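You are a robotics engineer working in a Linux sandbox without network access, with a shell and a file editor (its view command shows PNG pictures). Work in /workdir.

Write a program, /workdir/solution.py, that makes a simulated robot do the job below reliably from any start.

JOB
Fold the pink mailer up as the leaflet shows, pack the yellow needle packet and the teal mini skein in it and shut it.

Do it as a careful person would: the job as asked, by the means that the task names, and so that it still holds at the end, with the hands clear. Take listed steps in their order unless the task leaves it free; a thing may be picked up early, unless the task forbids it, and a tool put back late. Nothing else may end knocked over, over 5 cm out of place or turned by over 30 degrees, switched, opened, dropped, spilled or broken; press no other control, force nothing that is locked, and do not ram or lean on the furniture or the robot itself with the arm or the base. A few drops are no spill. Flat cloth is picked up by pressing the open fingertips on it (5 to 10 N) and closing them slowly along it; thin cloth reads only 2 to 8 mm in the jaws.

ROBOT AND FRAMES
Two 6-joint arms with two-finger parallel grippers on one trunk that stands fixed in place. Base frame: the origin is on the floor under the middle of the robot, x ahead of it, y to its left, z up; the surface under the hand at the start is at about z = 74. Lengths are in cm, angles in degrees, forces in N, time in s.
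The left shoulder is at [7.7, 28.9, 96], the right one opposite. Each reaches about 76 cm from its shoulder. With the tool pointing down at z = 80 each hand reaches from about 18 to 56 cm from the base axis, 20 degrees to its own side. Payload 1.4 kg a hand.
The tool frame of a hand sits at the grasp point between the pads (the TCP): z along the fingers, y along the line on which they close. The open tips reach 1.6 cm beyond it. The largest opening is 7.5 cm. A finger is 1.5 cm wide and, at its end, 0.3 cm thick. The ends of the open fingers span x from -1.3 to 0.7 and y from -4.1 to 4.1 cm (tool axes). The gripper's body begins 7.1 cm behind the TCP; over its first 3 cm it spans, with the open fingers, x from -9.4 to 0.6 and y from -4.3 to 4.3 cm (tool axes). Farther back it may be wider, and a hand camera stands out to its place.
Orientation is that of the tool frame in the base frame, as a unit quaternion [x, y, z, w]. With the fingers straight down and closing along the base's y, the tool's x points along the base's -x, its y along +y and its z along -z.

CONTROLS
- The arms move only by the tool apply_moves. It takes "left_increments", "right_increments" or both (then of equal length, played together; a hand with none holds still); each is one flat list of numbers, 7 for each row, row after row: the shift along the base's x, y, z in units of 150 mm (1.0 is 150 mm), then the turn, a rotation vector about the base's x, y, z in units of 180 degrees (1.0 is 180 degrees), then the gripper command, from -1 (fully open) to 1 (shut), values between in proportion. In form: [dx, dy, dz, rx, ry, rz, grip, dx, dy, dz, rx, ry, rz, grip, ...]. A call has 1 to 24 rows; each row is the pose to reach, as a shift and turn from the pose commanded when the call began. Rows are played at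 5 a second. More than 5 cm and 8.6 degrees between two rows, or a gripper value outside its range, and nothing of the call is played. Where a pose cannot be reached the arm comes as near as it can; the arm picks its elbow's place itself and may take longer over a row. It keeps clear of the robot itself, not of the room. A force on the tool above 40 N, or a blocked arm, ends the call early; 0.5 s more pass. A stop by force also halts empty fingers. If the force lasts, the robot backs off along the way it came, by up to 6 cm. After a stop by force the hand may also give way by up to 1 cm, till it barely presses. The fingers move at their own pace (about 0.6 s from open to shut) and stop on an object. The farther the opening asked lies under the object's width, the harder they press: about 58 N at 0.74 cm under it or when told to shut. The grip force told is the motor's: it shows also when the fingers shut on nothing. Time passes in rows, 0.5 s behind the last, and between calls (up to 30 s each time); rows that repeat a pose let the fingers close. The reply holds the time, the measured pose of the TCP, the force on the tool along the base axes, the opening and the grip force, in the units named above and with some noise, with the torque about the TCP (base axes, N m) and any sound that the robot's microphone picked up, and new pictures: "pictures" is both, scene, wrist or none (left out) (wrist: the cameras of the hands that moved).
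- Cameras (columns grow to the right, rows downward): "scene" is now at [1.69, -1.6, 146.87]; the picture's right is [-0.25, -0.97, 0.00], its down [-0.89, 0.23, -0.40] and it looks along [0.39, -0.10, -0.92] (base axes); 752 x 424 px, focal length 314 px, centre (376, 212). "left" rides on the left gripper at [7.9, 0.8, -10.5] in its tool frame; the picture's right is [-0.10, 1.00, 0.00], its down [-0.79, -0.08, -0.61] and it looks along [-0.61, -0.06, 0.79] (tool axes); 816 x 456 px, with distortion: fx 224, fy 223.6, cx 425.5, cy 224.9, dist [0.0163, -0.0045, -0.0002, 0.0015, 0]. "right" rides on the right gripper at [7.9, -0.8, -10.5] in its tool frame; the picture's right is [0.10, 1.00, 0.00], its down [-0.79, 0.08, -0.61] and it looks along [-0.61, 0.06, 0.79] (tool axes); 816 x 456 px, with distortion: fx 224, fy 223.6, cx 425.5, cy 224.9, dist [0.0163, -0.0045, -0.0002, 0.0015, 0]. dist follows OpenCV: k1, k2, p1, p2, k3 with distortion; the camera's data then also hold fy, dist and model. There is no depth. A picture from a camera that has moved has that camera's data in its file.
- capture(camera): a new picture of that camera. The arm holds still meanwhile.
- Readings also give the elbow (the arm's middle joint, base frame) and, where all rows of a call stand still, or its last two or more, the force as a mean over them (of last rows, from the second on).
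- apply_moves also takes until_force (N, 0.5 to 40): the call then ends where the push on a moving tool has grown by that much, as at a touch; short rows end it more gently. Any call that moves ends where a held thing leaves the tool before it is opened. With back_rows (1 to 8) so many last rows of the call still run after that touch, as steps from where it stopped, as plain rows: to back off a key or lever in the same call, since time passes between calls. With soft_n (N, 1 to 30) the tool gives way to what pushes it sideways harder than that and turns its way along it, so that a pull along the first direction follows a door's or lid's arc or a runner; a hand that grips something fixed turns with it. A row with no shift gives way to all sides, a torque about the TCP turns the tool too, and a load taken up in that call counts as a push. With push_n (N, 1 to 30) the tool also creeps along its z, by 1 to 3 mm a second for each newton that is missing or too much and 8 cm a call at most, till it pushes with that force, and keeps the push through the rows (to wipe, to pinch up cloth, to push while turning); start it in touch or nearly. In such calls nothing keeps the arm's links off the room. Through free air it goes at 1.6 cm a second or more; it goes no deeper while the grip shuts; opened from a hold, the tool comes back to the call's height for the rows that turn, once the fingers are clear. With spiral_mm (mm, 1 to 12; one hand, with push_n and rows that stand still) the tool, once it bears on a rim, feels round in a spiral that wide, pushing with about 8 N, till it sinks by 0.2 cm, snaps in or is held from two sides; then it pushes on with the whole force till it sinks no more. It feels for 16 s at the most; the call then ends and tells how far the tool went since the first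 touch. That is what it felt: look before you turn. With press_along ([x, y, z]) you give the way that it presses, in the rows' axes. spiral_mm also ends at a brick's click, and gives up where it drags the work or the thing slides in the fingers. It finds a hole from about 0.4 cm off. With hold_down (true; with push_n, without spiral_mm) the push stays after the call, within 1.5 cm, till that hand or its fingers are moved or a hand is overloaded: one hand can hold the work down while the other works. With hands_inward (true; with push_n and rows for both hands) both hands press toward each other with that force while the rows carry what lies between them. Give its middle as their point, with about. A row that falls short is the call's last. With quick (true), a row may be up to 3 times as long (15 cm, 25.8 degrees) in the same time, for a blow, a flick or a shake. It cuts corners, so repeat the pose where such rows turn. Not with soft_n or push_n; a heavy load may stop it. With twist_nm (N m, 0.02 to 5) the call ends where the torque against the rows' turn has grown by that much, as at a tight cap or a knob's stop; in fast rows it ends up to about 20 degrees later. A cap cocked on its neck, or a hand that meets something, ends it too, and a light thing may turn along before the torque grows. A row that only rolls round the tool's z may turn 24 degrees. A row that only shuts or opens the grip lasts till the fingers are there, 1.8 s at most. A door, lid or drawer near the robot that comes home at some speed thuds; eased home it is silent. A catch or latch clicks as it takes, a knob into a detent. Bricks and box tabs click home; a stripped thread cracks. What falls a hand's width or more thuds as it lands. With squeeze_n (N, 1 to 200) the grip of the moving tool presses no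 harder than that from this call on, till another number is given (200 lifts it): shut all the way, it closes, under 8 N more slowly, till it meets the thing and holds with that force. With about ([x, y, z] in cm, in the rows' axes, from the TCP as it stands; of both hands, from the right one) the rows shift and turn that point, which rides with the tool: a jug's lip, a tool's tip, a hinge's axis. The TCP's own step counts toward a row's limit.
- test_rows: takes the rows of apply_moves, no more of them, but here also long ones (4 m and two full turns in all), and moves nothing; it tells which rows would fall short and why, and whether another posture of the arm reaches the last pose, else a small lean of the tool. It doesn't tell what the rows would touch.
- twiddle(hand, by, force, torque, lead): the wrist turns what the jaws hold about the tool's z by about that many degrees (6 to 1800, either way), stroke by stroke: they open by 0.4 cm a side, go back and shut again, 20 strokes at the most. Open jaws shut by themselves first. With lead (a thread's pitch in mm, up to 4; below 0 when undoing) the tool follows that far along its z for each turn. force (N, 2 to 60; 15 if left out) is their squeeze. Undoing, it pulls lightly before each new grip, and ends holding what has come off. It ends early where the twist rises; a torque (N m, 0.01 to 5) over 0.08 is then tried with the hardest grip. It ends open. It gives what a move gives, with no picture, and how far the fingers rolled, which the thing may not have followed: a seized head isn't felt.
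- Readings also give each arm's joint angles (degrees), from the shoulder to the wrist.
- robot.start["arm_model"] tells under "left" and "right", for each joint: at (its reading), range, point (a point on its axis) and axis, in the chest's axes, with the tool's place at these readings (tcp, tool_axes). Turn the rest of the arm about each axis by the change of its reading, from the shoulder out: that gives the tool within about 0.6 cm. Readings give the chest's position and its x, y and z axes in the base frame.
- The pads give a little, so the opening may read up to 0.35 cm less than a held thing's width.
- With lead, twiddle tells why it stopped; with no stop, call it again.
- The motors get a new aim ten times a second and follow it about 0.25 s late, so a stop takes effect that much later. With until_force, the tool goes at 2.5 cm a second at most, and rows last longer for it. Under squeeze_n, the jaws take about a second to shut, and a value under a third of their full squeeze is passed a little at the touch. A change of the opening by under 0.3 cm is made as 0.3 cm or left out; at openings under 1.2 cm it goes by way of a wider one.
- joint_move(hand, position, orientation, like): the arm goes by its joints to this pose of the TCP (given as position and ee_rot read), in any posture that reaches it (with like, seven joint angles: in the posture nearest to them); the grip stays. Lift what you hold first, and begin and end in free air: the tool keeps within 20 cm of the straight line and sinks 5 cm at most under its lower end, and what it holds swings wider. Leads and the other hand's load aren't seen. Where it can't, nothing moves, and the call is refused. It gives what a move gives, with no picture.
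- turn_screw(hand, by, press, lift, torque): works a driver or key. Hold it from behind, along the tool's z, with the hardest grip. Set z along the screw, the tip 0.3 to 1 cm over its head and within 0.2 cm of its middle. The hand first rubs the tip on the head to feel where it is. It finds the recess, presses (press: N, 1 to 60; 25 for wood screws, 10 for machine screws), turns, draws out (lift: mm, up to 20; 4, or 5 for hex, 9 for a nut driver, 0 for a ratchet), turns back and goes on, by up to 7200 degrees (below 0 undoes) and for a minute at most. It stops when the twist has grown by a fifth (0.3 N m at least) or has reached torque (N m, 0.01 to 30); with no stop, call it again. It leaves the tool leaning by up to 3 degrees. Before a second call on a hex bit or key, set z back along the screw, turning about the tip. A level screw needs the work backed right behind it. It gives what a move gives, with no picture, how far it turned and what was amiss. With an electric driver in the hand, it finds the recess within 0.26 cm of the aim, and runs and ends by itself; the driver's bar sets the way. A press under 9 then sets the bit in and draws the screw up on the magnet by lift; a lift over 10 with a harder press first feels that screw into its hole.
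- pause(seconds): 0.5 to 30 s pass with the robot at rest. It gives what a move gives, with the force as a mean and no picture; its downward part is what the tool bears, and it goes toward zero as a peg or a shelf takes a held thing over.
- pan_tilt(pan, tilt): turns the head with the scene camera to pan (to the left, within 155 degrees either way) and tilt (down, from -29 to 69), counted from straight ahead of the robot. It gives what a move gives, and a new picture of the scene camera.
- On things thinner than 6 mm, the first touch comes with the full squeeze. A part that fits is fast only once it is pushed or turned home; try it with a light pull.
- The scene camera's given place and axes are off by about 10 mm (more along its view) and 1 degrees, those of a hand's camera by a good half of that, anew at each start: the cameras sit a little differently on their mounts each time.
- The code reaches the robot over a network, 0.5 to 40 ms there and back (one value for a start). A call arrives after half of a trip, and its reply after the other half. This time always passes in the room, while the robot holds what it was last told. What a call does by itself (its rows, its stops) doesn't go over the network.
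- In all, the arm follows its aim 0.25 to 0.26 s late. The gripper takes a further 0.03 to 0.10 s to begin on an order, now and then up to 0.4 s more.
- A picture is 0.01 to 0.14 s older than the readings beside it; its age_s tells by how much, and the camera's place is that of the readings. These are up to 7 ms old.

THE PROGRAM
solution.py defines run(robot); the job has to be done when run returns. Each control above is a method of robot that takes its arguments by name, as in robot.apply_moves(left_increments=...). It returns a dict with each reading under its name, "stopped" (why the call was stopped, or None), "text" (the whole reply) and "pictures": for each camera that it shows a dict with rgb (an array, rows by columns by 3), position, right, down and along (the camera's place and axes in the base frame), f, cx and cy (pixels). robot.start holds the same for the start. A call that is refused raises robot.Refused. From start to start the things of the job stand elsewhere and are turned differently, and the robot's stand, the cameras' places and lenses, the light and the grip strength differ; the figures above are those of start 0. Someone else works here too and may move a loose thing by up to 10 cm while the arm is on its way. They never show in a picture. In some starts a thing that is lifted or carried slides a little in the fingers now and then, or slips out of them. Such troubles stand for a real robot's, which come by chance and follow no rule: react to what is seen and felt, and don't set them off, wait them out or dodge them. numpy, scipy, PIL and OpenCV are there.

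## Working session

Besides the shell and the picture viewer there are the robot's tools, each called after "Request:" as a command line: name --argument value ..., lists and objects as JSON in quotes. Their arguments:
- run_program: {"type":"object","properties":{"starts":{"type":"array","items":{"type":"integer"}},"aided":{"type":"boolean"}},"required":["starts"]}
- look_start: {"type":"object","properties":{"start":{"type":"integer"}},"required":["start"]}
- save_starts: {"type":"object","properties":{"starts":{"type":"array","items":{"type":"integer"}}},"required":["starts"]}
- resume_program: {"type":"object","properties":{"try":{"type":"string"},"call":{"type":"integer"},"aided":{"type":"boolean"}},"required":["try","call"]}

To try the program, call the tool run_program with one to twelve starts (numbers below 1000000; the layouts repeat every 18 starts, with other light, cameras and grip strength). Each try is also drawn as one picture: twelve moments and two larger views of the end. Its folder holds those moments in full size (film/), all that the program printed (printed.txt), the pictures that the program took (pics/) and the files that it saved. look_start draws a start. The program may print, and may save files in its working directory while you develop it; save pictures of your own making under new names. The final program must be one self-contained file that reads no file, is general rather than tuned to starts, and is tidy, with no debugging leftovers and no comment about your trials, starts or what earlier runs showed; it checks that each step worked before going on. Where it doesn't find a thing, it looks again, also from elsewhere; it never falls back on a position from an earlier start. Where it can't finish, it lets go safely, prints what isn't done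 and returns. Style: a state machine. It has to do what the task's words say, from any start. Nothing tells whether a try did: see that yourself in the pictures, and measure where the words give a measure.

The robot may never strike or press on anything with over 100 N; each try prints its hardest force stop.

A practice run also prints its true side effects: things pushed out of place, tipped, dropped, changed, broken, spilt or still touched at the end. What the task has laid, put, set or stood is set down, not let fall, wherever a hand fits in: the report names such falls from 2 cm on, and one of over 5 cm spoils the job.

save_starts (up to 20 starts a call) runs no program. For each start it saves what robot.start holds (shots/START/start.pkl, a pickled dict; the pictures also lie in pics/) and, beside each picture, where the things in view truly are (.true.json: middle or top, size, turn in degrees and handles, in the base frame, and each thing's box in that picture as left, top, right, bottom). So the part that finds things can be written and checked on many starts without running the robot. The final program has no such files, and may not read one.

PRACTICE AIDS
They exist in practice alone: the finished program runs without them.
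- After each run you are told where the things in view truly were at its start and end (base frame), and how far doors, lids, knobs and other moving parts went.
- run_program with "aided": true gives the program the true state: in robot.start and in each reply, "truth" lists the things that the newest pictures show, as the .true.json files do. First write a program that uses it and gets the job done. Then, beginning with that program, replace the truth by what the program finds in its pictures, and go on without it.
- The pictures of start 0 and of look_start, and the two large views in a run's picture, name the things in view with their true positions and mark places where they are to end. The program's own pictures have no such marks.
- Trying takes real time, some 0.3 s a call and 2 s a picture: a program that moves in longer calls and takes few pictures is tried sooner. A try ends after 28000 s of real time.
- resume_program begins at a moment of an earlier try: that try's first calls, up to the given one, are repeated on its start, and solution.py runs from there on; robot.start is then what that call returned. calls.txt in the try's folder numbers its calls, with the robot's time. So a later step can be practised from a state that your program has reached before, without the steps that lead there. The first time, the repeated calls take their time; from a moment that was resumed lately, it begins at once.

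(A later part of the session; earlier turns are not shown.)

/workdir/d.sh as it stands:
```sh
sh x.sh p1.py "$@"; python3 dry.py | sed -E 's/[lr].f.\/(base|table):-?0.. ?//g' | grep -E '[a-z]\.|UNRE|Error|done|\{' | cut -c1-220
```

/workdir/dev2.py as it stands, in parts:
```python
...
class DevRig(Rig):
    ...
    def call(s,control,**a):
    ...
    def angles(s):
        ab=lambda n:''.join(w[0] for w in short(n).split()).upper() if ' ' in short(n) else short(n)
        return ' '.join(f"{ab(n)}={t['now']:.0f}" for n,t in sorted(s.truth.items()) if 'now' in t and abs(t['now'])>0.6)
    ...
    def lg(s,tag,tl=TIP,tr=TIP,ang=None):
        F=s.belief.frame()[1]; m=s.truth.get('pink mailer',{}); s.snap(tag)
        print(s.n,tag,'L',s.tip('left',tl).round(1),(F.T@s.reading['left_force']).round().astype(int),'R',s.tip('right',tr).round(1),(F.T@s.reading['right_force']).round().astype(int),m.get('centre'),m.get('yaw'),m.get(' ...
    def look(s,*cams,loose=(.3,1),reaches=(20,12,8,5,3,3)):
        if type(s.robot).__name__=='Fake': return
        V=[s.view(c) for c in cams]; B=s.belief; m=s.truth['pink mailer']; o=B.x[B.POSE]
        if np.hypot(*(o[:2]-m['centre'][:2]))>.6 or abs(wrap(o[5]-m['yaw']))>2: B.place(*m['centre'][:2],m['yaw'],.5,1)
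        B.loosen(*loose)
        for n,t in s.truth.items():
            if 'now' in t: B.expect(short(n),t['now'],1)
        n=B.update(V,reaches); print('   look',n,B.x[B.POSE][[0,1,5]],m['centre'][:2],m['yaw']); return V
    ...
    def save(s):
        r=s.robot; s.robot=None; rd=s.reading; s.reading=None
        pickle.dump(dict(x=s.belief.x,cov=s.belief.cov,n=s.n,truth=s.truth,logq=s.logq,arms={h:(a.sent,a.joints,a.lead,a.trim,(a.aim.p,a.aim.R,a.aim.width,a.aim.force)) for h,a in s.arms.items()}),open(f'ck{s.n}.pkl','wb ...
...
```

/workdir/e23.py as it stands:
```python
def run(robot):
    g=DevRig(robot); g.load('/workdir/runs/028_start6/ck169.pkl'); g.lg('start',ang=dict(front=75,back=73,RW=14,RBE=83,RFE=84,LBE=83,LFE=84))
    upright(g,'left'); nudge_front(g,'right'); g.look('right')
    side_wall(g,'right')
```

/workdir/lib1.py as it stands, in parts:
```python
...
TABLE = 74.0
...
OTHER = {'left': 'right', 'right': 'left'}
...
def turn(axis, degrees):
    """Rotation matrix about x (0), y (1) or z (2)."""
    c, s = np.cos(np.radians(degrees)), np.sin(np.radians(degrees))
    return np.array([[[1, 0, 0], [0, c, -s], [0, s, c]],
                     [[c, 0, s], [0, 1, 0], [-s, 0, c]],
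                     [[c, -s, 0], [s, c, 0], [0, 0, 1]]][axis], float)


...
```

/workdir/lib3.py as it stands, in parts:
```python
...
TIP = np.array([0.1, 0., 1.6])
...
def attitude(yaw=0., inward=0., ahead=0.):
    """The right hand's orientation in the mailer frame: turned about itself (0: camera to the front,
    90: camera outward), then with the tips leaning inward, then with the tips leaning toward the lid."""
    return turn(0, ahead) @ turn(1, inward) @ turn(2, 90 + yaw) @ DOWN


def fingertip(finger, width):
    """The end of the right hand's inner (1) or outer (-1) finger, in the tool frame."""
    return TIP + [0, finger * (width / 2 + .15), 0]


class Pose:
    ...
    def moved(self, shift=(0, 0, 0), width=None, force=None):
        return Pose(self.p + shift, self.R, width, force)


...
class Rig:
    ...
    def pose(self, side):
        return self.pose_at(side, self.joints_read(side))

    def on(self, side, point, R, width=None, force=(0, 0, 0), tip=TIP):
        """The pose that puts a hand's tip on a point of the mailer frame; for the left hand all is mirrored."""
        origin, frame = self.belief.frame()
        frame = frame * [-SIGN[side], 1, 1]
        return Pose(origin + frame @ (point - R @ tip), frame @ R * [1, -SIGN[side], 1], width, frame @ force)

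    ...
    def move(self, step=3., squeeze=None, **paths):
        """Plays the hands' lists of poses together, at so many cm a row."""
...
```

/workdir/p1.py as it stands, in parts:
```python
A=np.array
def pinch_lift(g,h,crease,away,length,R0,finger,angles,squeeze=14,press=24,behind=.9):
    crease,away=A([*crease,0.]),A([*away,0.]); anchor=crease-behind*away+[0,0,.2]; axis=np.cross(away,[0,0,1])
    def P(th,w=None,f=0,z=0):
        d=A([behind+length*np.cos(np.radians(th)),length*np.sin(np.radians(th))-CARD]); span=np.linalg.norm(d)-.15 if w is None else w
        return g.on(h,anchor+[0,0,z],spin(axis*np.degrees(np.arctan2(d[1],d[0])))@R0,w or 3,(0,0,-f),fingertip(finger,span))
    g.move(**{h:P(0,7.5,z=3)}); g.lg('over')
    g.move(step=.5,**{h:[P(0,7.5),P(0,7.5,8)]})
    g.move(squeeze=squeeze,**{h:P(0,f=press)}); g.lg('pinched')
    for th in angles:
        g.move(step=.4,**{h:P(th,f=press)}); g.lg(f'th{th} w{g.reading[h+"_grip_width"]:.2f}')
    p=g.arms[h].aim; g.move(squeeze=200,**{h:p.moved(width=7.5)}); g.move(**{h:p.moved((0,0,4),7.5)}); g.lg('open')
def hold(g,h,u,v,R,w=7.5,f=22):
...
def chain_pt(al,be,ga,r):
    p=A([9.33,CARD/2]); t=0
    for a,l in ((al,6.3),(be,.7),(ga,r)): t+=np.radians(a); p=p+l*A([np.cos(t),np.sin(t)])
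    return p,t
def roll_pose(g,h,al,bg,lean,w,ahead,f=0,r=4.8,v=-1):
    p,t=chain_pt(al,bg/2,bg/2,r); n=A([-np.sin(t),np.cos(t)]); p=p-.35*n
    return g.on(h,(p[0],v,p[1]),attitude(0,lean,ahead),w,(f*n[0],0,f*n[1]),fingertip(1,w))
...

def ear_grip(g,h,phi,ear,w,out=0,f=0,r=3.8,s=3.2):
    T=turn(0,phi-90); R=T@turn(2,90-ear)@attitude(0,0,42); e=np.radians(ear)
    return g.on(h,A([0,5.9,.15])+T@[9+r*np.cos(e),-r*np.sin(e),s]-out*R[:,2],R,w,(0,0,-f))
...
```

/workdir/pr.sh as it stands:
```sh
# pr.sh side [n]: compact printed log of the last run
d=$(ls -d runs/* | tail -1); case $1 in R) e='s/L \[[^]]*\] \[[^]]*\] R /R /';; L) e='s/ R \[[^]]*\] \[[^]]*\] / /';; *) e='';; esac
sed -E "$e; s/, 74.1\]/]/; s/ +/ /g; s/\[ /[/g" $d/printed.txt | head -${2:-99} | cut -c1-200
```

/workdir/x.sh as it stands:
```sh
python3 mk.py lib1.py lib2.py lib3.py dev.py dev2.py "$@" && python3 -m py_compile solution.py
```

```bash
cd /workdir; python3 - <<'EOF'
s=open('p1.py').read()
s=s.replace("squeeze=14,press=24,behind=.9):","squeeze=14,press=24,behind=.9,wait=12):")
s=s.replace("""    for th in angles:
        g.move(step=.4,**{h:P(th,f=press)}); g.lg(f'th{th} w{g.reading[h+"_grip_width"]:.2f}')
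""","""    g.move(step=.4,**{h:[P(th,f=press) for th in angles]}); g.call('pause',seconds=wait); g.lg(f'th{angles[-1]} w{g.reading[h+"_grip_width"]:.2f}')
""")
a=s.index('def roll_pose'); b=s.index('def ear_grip')
s=s[:a]+'''def att2(lean,ahead): return turn(1,lean)@attitude(0,0,ahead)
def roll_pose(g,h,al,bg,lean,w,ahead,f=0,r=4.8,v=-.5):
    p,t=chain_pt(al,bg/2,bg/2,r); n=A([-np.sin(t),np.cos(t)]); p=p-.35*n
    return g.on(h,(p[0],v,p[1]),att2(lean,ahead),w,(f*n[0],0,f*n[1]),fingertip(1,w))
def scoop_pose(g,h,al,bg,back=0,f=0,d=.9,floor=.65):
    p,t=chain_pt(al,bg/2,bg/2,6.07); psi=max(t,np.radians(51)); n=A([-np.sin(psi),np.cos(psi)]); p=p-d*A([np.cos(psi),np.sin(psi)])-.45*n+[back,0]
    return g.on(h,(p[0],-.5,max(p[1],floor)),att2(52,0),0,(f*n[0],0,f*n[1]))
def feel_table(g,h,pose,tip=TIP):
    g.move(step=.6,**{h:[pose,pose.moved(force=(0,0,-4))]}); P=g.pose(h); z=(P.p+P.R@tip)[2]-TABLE; print('   table at',round(z,2),g.reading[h+'_force']); return z
def side_wall(g,h):
    S=h[0].upper(); o=OTHER[h]; an=lambda a,b:{S+'O':a,S+'T':b/2,S+'I':b/2}; T=lambda w:{'t'+h[0]:fingertip(1,w)}
    pinch_lift(g,h,(16.33,-2),(1,0),6.07,attitude(0,0,28),1,(6,12,18,24,30,36),behind=.5,press=22,squeeze=14)
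    g.move(**{h:scoop_pose(g,h,0,12,1.2).moved((0,0,4),0)}); g.look(h); g.save()
    z=feel_table(g,h,scoop_pose(g,h,0,12,1.2,floor=.8))+.2
    g.move(step=.6,**{h:scoop_pose(g,h,0,8,1,floor=z)}); g.lg('before',ang=an(0,14))
    g.move(step=.5,**{h:scoop_pose(g,h,0,10,0,1,floor=z)}); g.lg('under')
    g.move(step=.6,**{h:[scoop_pose(g,h,5,22,0,1.5),scoop_pose(g,h,15,26,0,1.5)]}); g.lg('a15',ang=an(15,26))
    g.move(step=1,**{h:[scoop_pose(g,h,25,28,0,1.5,1.1),roll_pose(g,h,40,28,50,0,10,1.5)]}); g.lg('a40',ang=an(40,28))
    for al,bg,lean,w,ah in ((55,28,48,3.5,20),(70,28,46,7.5,25),(90,30,45,7.5,28),(90,50,42,7.5,30),(90,70,38,7.5,30),(90,90,33,7.3,30),(90,110,20,6,30),(90,130,8,4.8,30),(90,150,0,3.4,30)):
        g.move(step=.8,**{h:roll_pose(g,h,al,bg,lean,w,ah,2)}); g.lg(f'r{al}/{bg}',ang=an(al,bg),**T(w))
    g.save()
    P=lambda w:g.on(h,(9.65,-.5,1.6),attitude(0,0,30),w,(0,0,0),fingertip(-1,max(w,1)))
    g.move(step=.5,squeeze=20,**{h:P(2)}); g.lg('w2',ang=an(90,168))
    g.move(step=.5,squeeze=30,**{h:P(0)}); g.call('pause',seconds=2); g.lg(f'w{g.reading[h+"_grip_width"]}',ang=an(90,180))
    g.move(step=.5,squeeze=200,**{h:P(1).moved(width=4)}); g.lg('open'); g.move(**{h:P(1).moved((0,0,7),4)}); g.look(h); g.lg('up'); g.save()
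'''+s[b:]
open('p1.py','w').write(s)
EOF
sh d.sh e23.py | sed 's/l.f.\/L[FB]E:-\?0.. //g' | grep -E 'RW|lid|front|body|done|rror'
```

```text
4 before nudge l.motor/r.body:3.3
5 nudged r.f+/front:0.2 r.f-/front:-0.0 l.body/r.body:3.4
20 r90/90 r.f+/RI:-0.1 r.f-/RFE:0.3 r.f-/RBE:0.5 r.body/RW:0.5
21 r90/110 r.f+/RI:-0.1 r.f-/RFE:0.1 r.f-/RBE:0.3 r.f-/RO:0.3 r.f-/RW:0.2 r.body/RW:0.5
22 r90/130 r.f+/RI:-0.1 r.f-/RFE:-0.0 r.f-/RBE:0.0 r.f-/RO:0.1 r.f-/RW:0.3 r.body/RW:0.5
24 w2 r.f+/RI:-0.1 r.f-/RFE:-0.2 r.f-/RBE:-0.3 r.f-/RO:0.0 r.f-/RT:0.0 r.body/RW:0.6
25 w0.0 r.f+/RFE:0.1 r.f+/RBE:0.4 r.f+/RO:0.2 r.f+/RT:-0.5 r.f+/RI:-0.5 r.f-/RFE:-0.7 r.f-/RBE:-0.3 r.f-/RO:-0.5 r.f-/RT:-0.5 r.f-/RI:0.2 r.body/RW:0.5
26 open r.f-/RW:0.3 r.body/RW:0.5
dry done {}
```

Request:
resume_program --try "028_start6" --call 169 --aided true

```text
start 6: the program ran to its end; ended at 399 s after 37 calls; force stops 1, the hardest at 45 N; side effects: kit box left back ear is still touched; kit box right inner is still touched; picture: runs/033_start6/film.png
truly, at the start (base frame, cm): pink mailer middle [42.3, -0.2, 74.1], turned -72.0 degrees; yellow needle packet middle [32.3, -41.0, 74.8], turned -42.0 degrees; pink mailer inside top [42.7, -0.1, 74.3], turned -72.0 degrees; teal mini skein middle [47.6, 26.1, 75.7], turned -33.0 degrees; pink mailer left front ear middle [30.3, 8.1, 74.1], turned to -0.0 degrees (shut 90.0, open 0.0); pink mailer right front ear middle [37.4, -14.0, 74.1], turned to -0.0 degrees (shut 90.0, open 0.0); pink mailer left outer wall middle [38.5, 11.7, 74.1], turned to -0.0 degrees (shut 90.0, open 0.0); pink mailer left wall top middle [37.4, 15.0, 74.1], turned to 0.0 degrees (shut 90.0, open 0.0); pink mailer left inner wall middle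 [36.4, 18.3, 74.1], turned to 0.0 degrees (shut 90.0, open 0.0); pink mailer front wall middle [33.8, -3.0, 74.1], turned to 0.0 degrees (shut 90.0, open 0.0); pink mailer right outer wall middle [46.2, -12.1, 74.1], turned to -0.0 degrees (shut 90.0, open 0.0); pink mailer right wall top middle [47.3, -15.4, 74.1], turned to 0.0 degrees (shut 90.0, open 0.0); pink mailer right inner wall middle [48.3, -18.7, 74.1], turned to 0.0 degrees (shut 90.0, open 0.0); pink mailer left back ear middle [47.3, 13.6, 74.1], turned to 0.0 degrees (shut 90.0, open 0.0); pink mailer back wall middle [51.0, 2.6, 74.1], turned to -0.0 degrees (shut 90.0, open 0.0); pink mailer right back ear middle [54.4, -8.5, 74.1], turned to 0.0 degrees (shut 90.0, open 0.0)
truly, at the end (base frame, cm): pink mailer middle [43.8, 2.9, 74.3], turned -96.0 degrees; yellow needle packet middle [32.3, -41.0, 74.8], turned -42.0 degrees; pink mailer inside top [44.2, 2.8, 74.5], turned -96.0 degrees; teal mini skein middle [45.1, 29.4, 75.7], turned -12.0 degrees; pink mailer left back ear middle [47.8, 11.2, 77.5], turned to 96.3 degrees (shut 90.0, open 0.0); pink mailer right inner wall middle [42.4, -10.3, 82.0], turned to 6.3 degrees (shut 90.0, open 0.0); pink mailer left front ear middle [41.0, 12.4, 77.8], turned to 84.6 degrees (shut 90.0, open 0.0); pink mailer right lid wing middle [48.6, -8.4, 86.3], turned to -2.0 degrees (shut 90.0, open 0.0); pink mailer left outer wall middle [45.0, 15.3, 74.5], turned to -0.3 degrees (shut 90.0, open 0.0); pink mailer right wall top middle [42.3, -11.1, 78.7], turned to 57.0 degrees (shut 90.0, open 0.0); pink mailer right back ear middle [46.1, -6.6, 77.2], turned to 86.6 degrees (shut 90.0, open 0.0); pink mailer right outer wall middle [42.6, -8.8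, 76.3], turned to 41.8 degrees (shut 90.0, open 0.0); pink mailer right front ear middle [39.1, -6.0, 77.5], turned to 84.2 degrees (shut 90.0, open 0.0); pink mailer left wall top middle [45.3, 18.8, 74.5], turned to -0.0 degrees (shut 90.0, open 0.0); pink mailer left lid wing middle [50.6, 12.6, 86.6], turned to 0.0 degrees (shut 90.0, open 0.0); pink mailer back wall middle [49.6, 2.2, 77.5], turned to 90.6 degrees (shut 90.0, open 0.0)
truly, parts that move: pink mailer left front ear turns from 90 (shut) to 0 (open) degrees: -0 at the start, -0 to 85 on the way, 84.6 at the end; pink mailer right front ear turns from 90 (shut) to 0 (open) degrees: -0 at the start, -0 to 89 on the way, 84.2 at the end; pink mailer left outer wall turns from 90 (shut) to 0 (open) degrees: -0 at the start, -0.3 to 0.9 on the way, -0.3 at the end; pink mailer left wall top turns from 90 (shut) to 0 (open) degrees: 0 at the start, 0 to 0 on the way, -0 at the end; pink mailer left inner wall turns from 90 (shut) to 0 (open) degrees: 0 at the start, -0.1 to 0 on the way, -0.1 at the end; pink mailer front wall turns from 90 (shut) to 0 (open) degrees: 0 at the start, 0 to 82.7 on the way, 82.6 at the end; pink mailer right outer wall turns from 90 (shut) to 0 (open) degrees: -0 at the start, -0.2 to 51.4 on the way, 41.8 at the end; pink mailer right wall top turns from 90 (shut) to 0 (open) degrees: 0 at the start, -2.1 to 93.4 on the way, 57 at the end
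84 RI=40 RW=13 RO=24 RT=15
192 r55/28 L [-9.6  2.4  3.2] [0 0 3] R [13.7 -1.2 10.7] [2 1 0] [43.8, 0.2, 74.1] -90.0 0 back=90 front=83 LBE=85 LFE=85 lid=-1 RBE=82 RFE=84 RI=35 RW=13 RO=45 RT=11
193 r70/28 L [-9.8  2.4  3.3] [0 1 4] R [11.  -1.  11.5] [ 1  2 -1] [43.0, 1.1, 74.1] -95.0 0 back=91 front=83 LBE=90 LFE=85 lid=-1 RBE=85 RFE=84 RI=21 RW=14 RO=28 RT=3
194 r90/30 L [-9.8  2.5  3.3] [-2 -1  3] R [ 7.1 -1.  11. ] [ 3  1 -1] [43.0, 1.1, 74.1] -95.0 0 back=91 front=83 LBE=91 LFE=85 lid=-1 RBE=87 RFE=84 RI=18 RW=14 RO=49 RT=3
195 r90/50 L [-10.    2.5   3.2] [-2  1  2] R [ 5.9 -1.1  9.7] [ 2 -1  1] [43.1, 1.5, 74.1] -95.0 0 back=91 front=83 LBE=92 LFE=85 lid=-1 RBE=87 RFE=84 RI=18 RW=14 RO=49 RT=1
196 r90/70 L [-10.3   2.7   3.3] [-4  1  3] R [ 5.  -0.7  8.7] [ 9 -5 11] [43.3, 2.0, 74.2] -96.0 0 back=91 front=83 LBE=93 LFE=85 lid=-1 RBE=88 RFE=84 RI=20 RW=8 RO=47 RT=4
197 r90/90 L [-10.8   3.1   3.5] [-6  1  5] R [ 5.  -0.4  6.9] [11 -7 13] [43.6, 2.8, 74.3] -96.0 1 back=92 front=83 LBE=95 LFE=85 lid=-1 RBE=88 RFE=84 RI=33 RO=35 RT=10
198 r90/110 L [-10.9   3.1   3.5] [-5  2  3] R [ 5.4 -0.1  5.3] [ 9 -2 13] [43.7, 2.9, 74.3] -96.0 1 back=92 front=83 LBE=96 LFE=85 lid=-1 RBE=94 RFE=84 RI=38 RW=-8 RO=39 RT=14
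199 r90/130 L [-10.9   3.1   3.4] [-7  3  4] R [ 5.6 -0.1  4.7] [11 -2 30] [43.6, 3.0, 74.3] -96.0 1 back=92 front=83 LBE=96 LFE=85 lid=-1 RBE=95 RFE=84 RI=34 RW=-3 RO=51 RT=13
   STOP 200 stopped in row 2 (right hand): the force on the tool passed its limit at 45 N (the readings are from after the stop); the commanded pose is now the me
200 r90/150 L [-11.1   3.3   3.5] [-3  0  2] R [7.5 0.1 4.5] [3 2 2] [43.6, 3.0, 74.3] -96.0 1 back=91 front=83 LBE=97 LFE=85 lid=-1 RBE=87 RFE=84 RI=43 RW=-5 RO=43 RT=16
saved 200
201 w2 L [-11.6   3.6   3.7] [-4 -1  3] R [10.3 -0.4  1.9] [11 -1  9] [43.7, 4.0, 74.4] -98.0 2 back=92 front=83 LBE=100 LFE=85 lid=-1 RBE=86 RFE=84 RI=34 RW=-9 RO=19 RT=56
203 w0.53 L [-11.7   3.5   3.7] [-5  0  5] R [10.8 -0.3  1.8] [8 1 3] [43.7, 4.1, 74.4] -98.0 1 back=92 front=83 LBE=100 LFE=85 lid=-1 RBE=85 RFE=84 RI=-12 RW=-9 RO=14 RT=93
204 open L [-11.6   3.6   3.7] [-5  2  3] R [ 9.4 -0.7  1.7] [ 6 -2  1] [43.7, 4.1, 74.4] -98.0 2 back=92 front=83 LBE=101 LFE=85 lid=-1 RBE=85 RFE=84 RI=7 RW=-9 RO=13 RT=73
   look 73 [ 43.74   3.   -95.82] [43.8, 2.9] -96.0
206 up L [-8.1  2.   3.6] [-1  0  0] R [11.2  1.6  8.9] [1 0 0] [43.8, 2.9, 74.3] -96.0 1 back=91 front=83 LBE=96 LFE=85 lid=-1 RBE=87 RFE=84 RI=6 RW=-2 RO=42 RT=57
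saved 206
```

```bash
cd /workdir; sh pr.sh R 22 | tail -14
```

```text
178 over R [19.7 -3.2 2.6] [0 0 0] [44.3, -0.2] -87.0 0 back=91 front=83 LBE=81 LFE=85 lid=-1 RBE=82 RFE=84 RW=13 RT=1
180 pinched R [19.6 -3. -0.4] [6 -2 28] [44.3, -0.4, 74.2] -86.0 0 back=91 front=83 LBE=80 LFE=85 lid=-1 RBE=82 RFE=84 RW=13
182 th36 w6.54 R [18.9 -2.4 1.8] [1 -2 28] [44.3, -0.4, 74.2] -86.0 0 back=91 front=83 LBE=80 LFE=85 lid=-1 RBE=82 RFE=89 RI=31 RW=13 RT=5
184 open R [18.8 -1.6 6.2] [0 0 -2] [44.3, -0.2] -87.0 0 back=91 front=83 LBE=81 LFE=85 lid=-1 RBE=82 RFE=84 RI=12 RW=13 RT=-1
 look 188 [43.94 -0.3 -86.16] [44.3, -0.2] -87.0
saved 186
 table at 0.02 [0.4, 0.4, 1.7]
188 before R [23.4 -0.3 -0. ] [0 -1 0] [44.3, -0.2] -87.0 0 back=91 front=83 LBE=81 LFE=85 lid=-1 RBE=82 RFE=84 RI=12 RW=13 RT=-1
189 under R [21.9 -0.8 0.4] [1 2 -1] [44.3, -0.2] -87.0 0 back=91 front=83 LBE=81 LFE=85 lid=-1 RBE=82 RFE=84 RI=12 RW=13 RT=-1
190 a15 R [20.2 -0.8 5.1] [1 2 -1] [44.3, -0.2, 74.2] -87.0 0 back=91 front=83 LBE=81 LFE=85 lid=-1 RBE=82 RFE=84 RI=23 RW=13 RO=12 RT=6
191 a40 R [16.8 -1. 8.9] [2 1 -2] [44.2, -0.2, 74.3] -87.0 1 back=90 front=83 LBE=82 LFE=85 LO=1 lid=-1 RBE=82 RFE=84 RI=40 RW=13 RO=24 RT=15
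192 r55/28 R [13.7 -1.2 10.7] [2 1 0] [43.8, 0.2] -90.0 0 back=90 front=83 LBE=85 LFE=85 lid=-1 RBE=82 RFE=84 RI=35 RW=13 RO=45 RT=11
193 r70/28 R [11. -1. 11.5] [1 2 -1] [43.0, 1.1] -95.0 0 back=91 front=83 LBE=90 LFE=85 lid=-1 RBE=85 RFE=84 RI=21 RW=14 RO=28 RT=3
194 r90/30 R [7.1 -1. 11. ] [3 1 -1] [43.0, 1.1] -95.0 0 back=91 front=83 LBE=91 LFE=85 lid=-1 RBE=87 RFE=84 RI=18 RW=14 RO=49 RT=3
```

```bash
cd /workdir && ls && wc -l *.py
```

```text
V.pkl
__pycache__
crop.py
d.sh
dev.py
dev2.py
dry.py
e10.py
e11.py
e12.py
e13.py
e14.py
e15.py
e16.py
e17.py
e18.py
e19.py
e20.py
e21.py
e22.py
e23.py
e24.py
e5.py
e6.py
e7.py
e8.py
e9.py
film.pkl
fit1.pkl
geo.py
hand.py
lib1.py
lib2.py
lib3.py
mk.py
mont.py
old
opt.py
p1.py
pics
pr.sh
runs
shots
show.py
solution.py
start0
t1.py
t10.py
t2.py
t3.py
t4.py
t5.py
t6.py
t7.py
t8.py
t9.py
tab.py
top.py
v
x.sh
     8 crop.py
    11 dev.py
    66 dev2.py
    33 dry.py
    34 e10.py
    20 e11.py
    22 e12.py
    19 e13.py
    14 e14.py
    15 e15.py
    24 e16.py
    14 e17.py
    12 e18.py
    14 e19.py
     3 e20.py
    19 e21.py
     8 e22.py
     4 e23.py
     8 e24.py
    19 e5.py
    18 e6.py
    19 e7.py
    22 e8.py
    26 e9.py
   117 geo.py
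    20 hand.py
   176 lib1.py
   230 lib2.py
   164 lib3.py
     8 mk.py
    10 mont.py
    36 opt.py
   117 p1.py
    10 show.py
   763 solution.py
    23 t1.py
     6 t10.py
    32 t2.py
    22 t3.py
    15 t4.py
     6 t5.py
     9 t6.py
    11 t7.py
    11 t8.py
     9 t9.py
    20 tab.py
    13 top.py
  2280 total
```

```bash
cd /workdir && cat lib1.py lib3.py
```

```text
import cv2
import numpy as np
from scipy.spatial.transform import Rotation as Rot

# ---------------------------------------------------------------- geometry

TABLE = 74.0
SIGN = {'left': 1, 'right': -1}
OTHER = {'left': 'right', 'right': 'left'}
DOWN = np.diag([-1., 1., -1.])
JOINT_LOW = np.array([-148., -88., 2., -88., 2., -118.])
JOINT_HIGH = np.array([173., 118., 175., 88., 178., 118.])


def turn(axis, degrees):
    """Rotation matrix about x (0), y (1) or z (2)."""
    c, s = np.cos(np.radians(degrees)), np.sin(np.radians(degrees))
    return np.array([[[1, 0, 0], [0, c, -s], [0, s, c]],
                     [[c, 0, s], [0, 1, 0], [-s, 0, c]],
                     [[c, -s, 0], [s, c, 0], [0, 0, 1]]][axis], float)


def spin(vector):
    """Rotation matrix of a rotation vector in degrees."""
    return cv2.Rodrigues(np.radians(np.asarray(vector, float)))[0]


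def between(first, second):
    """Rotation vector, in degrees, that takes one orientation to another."""
    return np.degrees(Rot.from_matrix(second @ first.T).as_rotvec())


def unit(vector):
    vector = np.asarray(vector, float)
    return vector / (np.linalg.norm(vector, axis=-1, keepdims=True) + 1e-12)


def wrap(degrees):
    return (degrees + 180.) % 360. - 180.


def chain(side, q):
    """TCP position and orientation, and each joint's point and axis."""
    s = SIGN[side]
    links = [(2, 0, 0), (0, 0, 26.4), (24.5, 0, 6), (0, 0, -7.4), (0, 0, 0), (-4.4, 0, -16.63)]
    joints = [(2, -s, 0), (1, 1, 0), (1, 1, 90), (1, 1, 90), (0, s, 90), (2, s, 0)]
    p, R, points, axes = np.array([6., 30. * s, 96.]), np.eye(3), [], []
    for angle, link, (axis, sense, zero) in zip(q, links, joints):
        points.append(p)
        axes.append(sense * R[:, axis])
        R = R @ turn(axis, sense * (angle - zero))
        p = p + R @ link
    return p, R @ DOWN, np.array(points), np.array(axes)


def forward(side, q):
    return chain(side, q)[:2]


def inverse(side, p, R):
    """Joint angles for a TCP pose, elbow up; None if it is too far away."""
    s = SIGN[side]
    wrist = p - 4.4 * R[:, 0] - 16.63 * R[:, 2] - [6, 30 * s, 96]
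    azimuth = np.degrees(np.arctan2(wrist[1], wrist[0]))
    local = turn(2, -azimuth) @ R
    z = local[:, 2]
    sway = np.degrees(np.arcsin(np.clip(z[1], -1, 1)))
    pitch = np.arctan2(z[0], z[2]) % (2 * np.pi)
    out = np.hypot(wrist[0], wrist[1]) - 2 - 7.4 * np.sin(pitch)
    up = wrist[2] - 7.4 * np.cos(pitch)
    upper, fore = 26.4, np.hypot(24.5, 6)
    cosine = (out ** 2 + up ** 2 - upper ** 2 - fore ** 2) / (2 * upper * fore)
    if abs(cosine) > 1:
        return None
    bend = np.arccos(cosine)
    shoulder = np.degrees(np.arctan2(out, up) - np.arctan2(fore * np.sin(bend), upper + fore * cosine))
    elbow = np.degrees(bend + np.arctan2(6, 24.5))
    rest = (turn(1, np.degrees(pitch) - 180) @ turn(0, sway)).T @ local @ DOWN
    roll = np.degrees(np.arctan2(rest[1, 0], rest[0, 0]))
    return np.array([-s * azimuth, shoulder, elbow, np.degrees(pitch) - shoulder - elbow, 90 + s * sway, s * roll])


def joint_margin(q):
    return -99. if q is None else float(np.min(np.r_[q - JOINT_LOW, JOINT_HIGH - q]))


# ---------------------------------------------------------------- the mailer
# Mailer frame: u to the right, v toward the lid, z up from the table, origin under the middle of the base.

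CARD = 0.29


def mirrored(outline):
    return [(-u, v) for u, v in outline[::-1]]


def cut_blank():
    """Panels as name: (parent, point on the crease, direction away from the crease, outline)."""
    panels = {}
    for name, parent, crease, away, half in (
            ('base', None, 0, 1, [(9.33, -5.9), (9.33, 5.9)]),
            ('front', 'base', -5.9, -1, [(.45, -11.15), (.95, -11.6), (1.1, -12.16), (9, -12.16), (9, -5.9)]),
            ('back', 'base', 5.9, 1, [(9, 5.9), (9, 12.21)]),
            ('lid', 'back', 12.21, 1, [(8.2, 12.21), (8.2, 23.64)]),
            ('flap', 'lid', 23.64, 1, [(7.9, 23.64), (7.65, 27.8), (7.1, 28.85), (6.1, 29.3)])):
        panels[name] = (parent, (0, crease), (0, away), half + mirrored(half))
    ear = [(9, 6.2), (14.15, 6.2), (14.55, 6.6), (14.55, 10.4), (12, 11.8), (9, 11.95)]
    wing = [(8.2, 12.4), (10, 13), (11.5, 14.05), (12.7, 15.5), (13.68, 17.35), (13.68, 20.9), (8.2, 23.05)]
    for side, s in (('right', 1), ('left', -1)):
        for name, parent, crease, outline in (
                ('front ear', 'front', 9, [(u, -v) for u, v in ear[::-1]]),
                ('back ear', 'back', 9, ear),
                ('outer', 'base', 9.33, [(9.33, -6), (15.63, -6), (15.63, 6), (9.33, 6)]),
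                ('top', side + ' outer', 15.63, [(15.63, -5.6), (16.33, -5.6), (16.33, 5.6), (15.63, 5.6)]),
                ('inner', side + ' top', 16.33, [(16.33, -5.6), (22.4, -5.3), (22.4, 5.3), (16.33, 5.6)]),
                ('wing', 'lid', 8.2, wing)):
            panels[side + ' ' + name] = (parent, (s * crease, 0), (s, 0), outline if s > 0 else mirrored(outline))
    return panels


PANELS = cut_blank()
PANEL = {name: i for i, name in enumerate(PANELS)}


def fold(angles):
    """Each panel's rotation and shift from the flat blank's coordinates to the mailer frame."""
    turns, shifts = [np.eye(3)], [np.array([0, 0, CARD / 2])]
    for angle, (parent, crease, (x, y), _) in zip(np.radians(angles[1:]), list(PANELS.values())[1:]):
        c, s = np.cos(angle), np.sin(angle)
        R = np.array([[c * x * x + y * y, 0, -s * x], [0, c * y * y + x * x, -s * y], [s * x, s * y, c]])
        point, k = np.array([*crease, 0.]), PANEL[parent]
        turns.append(turns[k] @ R)
        shifts.append(shifts[k] + turns[k] @ (point - R @ point))
    return np.array(turns), np.array(shifts)


def sample_outlines(spacing=0.6):
    rows = []
    for i, (_, _, _, outline) in enumerate(PANELS.values()):
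        corners = np.array(outline, float)
        for a, b in zip(corners, np.roll(corners, -1, 0)):
            count, along = max(1, int(np.linalg.norm(b - a) / spacing)), unit(b - a)
            rows += [(i, *(a + (b - a) * (j + .5) / count), 0, along[1], -along[0], 0) for j in range(count)]
    rows = np.array(rows)
    return rows[:, 0].astype(int), rows[:, 1:4], rows[:, 4:7]


def raster_panels():
    masks = np.zeros((len(PANELS), 500, 500), np.uint8)
    for mask, (_, _, _, outline) in zip(masks, PANELS.values()):
        cv2.fillPoly(mask, [np.round((np.array(outline) + [25, 15]) * 160).astype(np.int32)], 1, shift=4)
    return masks > 0


RIM_PANEL, RIM_POINT, RIM_NORMAL = sample_outlines()
PANEL_MASKS = raster_panels()


def cast(eye, points, turns, shifts):
    """Where the ray from the eye through each point meets each panel (1: at the point, inf: nowhere)."""
    start = np.einsum('pij,pi->pj', turns, eye - shifts)
    ray = (points - eye) @ turns
    t = -start[:, None, 2] / np.where(abs(ray[..., 2]) < 1e-9, 1e-9, ray[..., 2])
    cell = np.clip(np.round((start[:, None, :2] + t[..., None] * ray[..., :2] + [25, 15]) * 10), 0, 499).astype(int)
    inside = PANEL_MASKS[np.arange(len(turns))[:, None], cell[..., 1], cell[..., 0]]
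    return np.where(inside & (t > 0), t, np.inf)


def rim_points(eye, angles, which=slice(None)):
    """Outline points on the faces toward the eye and in mid-card, their outward normals, the faces' normals."""
    turns, shifts = fold(angles)
    R = turns[RIM_PANEL[which]]
    middle = np.einsum('nij,nj->ni', R, RIM_POINT[which]) + shifts[RIM_PANEL[which]]
    face = R[:, :, 2] * np.sign(np.sum((eye - middle) * R[:, :, 2], 1))[:, None]
    return middle + face * CARD / 2, middle, np.einsum('nij,nj->ni', R, RIM_NORMAL[which]), face

from lib2 import *

# ---------------------------------------------------------------- moving

TIP = np.array([0.1, 0., 1.6])
FRICTION = np.array([.06, .3, .3, .65, .55, .8])
STIFFNESS = np.array([240., 380., 380., 15., 15., 13.])


def attitude(yaw=0., inward=0., ahead=0.):
    """The right hand's orientation in the mailer frame: turned about itself (0: camera to the front,
    90: camera outward), then with the tips leaning inward, then with the tips leaning toward the lid."""
    return turn(0, ahead) @ turn(1, inward) @ turn(2, 90 + yaw) @ DOWN


def fingertip(finger, width):
    """The end of the right hand's inner (1) or outer (-1) finger, in the tool frame."""
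    return TIP + [0, finger * (width / 2 + .15), 0]


class Pose:
    """A true pose of the TCP in the base frame, the opening, and the force that the tips shall exert."""

    def __init__(self, p, R, width=None, force=None):
        self.p, self.R, self.width = np.array(p, float), R, width
        self.force = np.zeros(3) if force is None else np.array(force, float)

    def toward(self, other, part):
        return Pose(self.p + part * (other.p - self.p), spin(part * between(self.R, other.R)) @ self.R,
                    self.width + part * (other.width - self.width), self.force + part * (other.force - self.force))

    def moved(self, shift=(0, 0, 0), width=None, force=None):
        return Pose(self.p + shift, self.R, width, force)


class Arm:
    """What one arm was last told, and how its joints' friction is being made up for."""

    def __init__(self, side, reading):
        self.sent = read_pose(reading, side)
        self.joints = inverse(side, *self.sent)
        self.lead, self.trim = np.zeros(6), np.zeros(6)
        self.aim = Pose(*self.sent, reading[side + '_grip_width'])


class Rig:
    """The robot, driven in true poses: readings and commands pass through the belief's calibration."""

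    def __init__(self, robot):
        self.robot, self.reading, self.belief = robot, robot.start, Belief()
        self.arms = {side: Arm(side, robot.start) for side in SIGN}

    def call(self, control, **arguments):
        reply = getattr(self.robot, control)(**arguments)
        if 'left_position' in reply:
            self.reading = reply
        return reply

    def view(self, camera):
        reply = self.call('capture', camera=camera)
        return View(camera, reply['pictures'][camera], self.reading)

    def joints_read(self, side):
        q = inverse(side, *read_pose(self.reading, side))
        return np.delete(self.reading[side + '_joint angles'], 2) if q is None else q

    def joints_for(self, side, pose):
        q = inverse(side, pose.p - self.belief.x[Belief.SHIFT[side]], pose.R)
        return None if q is None else q - self.belief.x[Belief.OFFSETS[side]]

    def pose_at(self, side, q):
        p, R = forward(side, q + self.belief.x[Belief.OFFSETS[side]])
        return Pose(p + self.belief.x[Belief.SHIFT[side]], R)

    def pose(self, side):
        return self.pose_at(side, self.joints_read(side))

    def on(self, side, point, R, width=None, force=(0, 0, 0), tip=TIP):
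        """The pose that puts a hand's tip on a point of the mailer frame; for the left hand all is mirrored."""
        origin, frame = self.belief.frame()
        frame = frame * [-SIGN[side], 1, 1]
        return Pose(origin + frame @ (point - R @ tip), frame @ R * [1, -SIGN[side], 1], width, frame @ force)

    def command(self, side, pose):
        """The pose to send so that the arm gets to this true pose in spite of friction, and exerts its force."""
        arm, q = self.arms[side], self.joints_for(side, pose)
        if q is None:
            raise Trouble(f'the {side} arm cannot reach {np.round(pose.p)}')
        arm.lead = np.clip(arm.lead + 8 * (q - arm.joints), -FRICTION, FRICTION)
        arm.joints, arm.aim = q, pose
        p, R, points, axes = chain(side, q)
        torque = np.cross(axes, p + R @ TIP - points) @ pose.force / 100
        q = q + arm.lead + arm.trim + np.degrees(torque / STIFFNESS)
        return forward(side, np.clip(q, JOINT_LOW + .5, JOINT_HIGH - .5))

    def move(self, step=3., squeeze=None, **paths):
        """Plays the hands' lists of poses together, at so many cm a row."""
        paths = {side: path if isinstance(path, list) else [path] for side, path in paths.items()}
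        rows = []
        for k in range(max(map(len, paths.values()))):
            legs, count = {}, 1
            for side, path in paths.items():
                start, goal = self.arms[side].aim, path[min(k, len(path) - 1)]
                goal = Pose(goal.p, goal.R, start.width if goal.width is None else goal.width, goal.force)
                legs[side] = start, goal
                count = max(count, np.linalg.norm(goal.p - start.p) / step, np.linalg.norm(goal.force - start.force) / 3,
                            np.linalg.norm(between(start.R, goal.R)) / min(7., 6. * step),
                            abs(goal.width - start.width) / (2 * step))
            count = int(np.ceil(count - 1e-6))
            for j in range(1, count + 1):
                poses = {side: start.toward(goal, j / count) for side, (start, goal) in legs.items()}
                rows.append({side: Pose(*self.command(side, pose), pose.width) for side, pose in poses.items()})
        return self.play(rows, squeeze)

    def play(self, rows, squeeze):
        last = {side: Pose(*self.arms[side].sent, row.width) for side, row in rows[0].items()}
        short = []
        for row in rows:
            count = int(max(max(np.linalg.norm(row[s].p - last[s].p) / 4.8,
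                                np.linalg.norm(between(last[s].R, row[s].R)) / 8.4) for s in row)) + 1
            short += [{s: last[s].toward(row[s], j / count) for s in row} for j in range(1, count + 1)]
            last = row
        for first in range(0, len(short), 24):
            batch, arguments = short[first:first + 24], {'squeeze_n': squeeze} if squeeze else {}
            for side in last:
                p, R = self.arms[side].sent
                arguments[side + '_increments'] = [
                    float(value) for row in batch for value in
                    (*(row[side].p - p) / 15, *between(R, row[side].R) / 180, np.clip(1 - row[side].width / 3.75, -1, 1))]
                self.arms[side].sent = batch[-1][side].p, batch[-1][side].R
            if self.call('apply_moves', **arguments)['stopped']:
                for side in SIGN:
                    self.forget_command(side)
                return False
        return True

    def forget_command(self, side):
        """Takes up the arm where it stands, after a move that ended early."""
        arm, width = self.arms[side], self.arms[side].aim.width
        arm.sent, arm.joints, arm.aim = read_pose(self.reading, side), self.joints_read(side), self.pose(side)
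        arm.lead, arm.aim.width = np.zeros(6), width

    def miss(self, side):
        now, aim = self.pose(side), self.arms[side].aim
        return now.p + now.R @ TIP - aim.p - aim.R @ TIP

    def settle(self, *sides, within=0.1):
        """Nudges free hands until their tips are where they were sent."""
        for _ in range(4):
            off = [side for side in sides if np.linalg.norm(self.miss(side)) > within]
            if not off:
                return
            for side in off:
                arm = self.arms[side]
                error = arm.joints - self.joints_read(side)
                lead = np.clip(arm.lead + np.where(abs(error) > .15 * FRICTION + .05, 8 * error, 0), -FRICTION, FRICTION)
                arm.trim = np.clip(arm.trim + np.where(abs(lead - arm.lead) < .1 * FRICTION, .7 * error, 0), -1.5, 1.5)
                arm.lead = lead
            self.move(**{side: self.arms[side].aim for side in off})


class Trouble(Exception):
    """A step of the job cannot be done as planned."""
```

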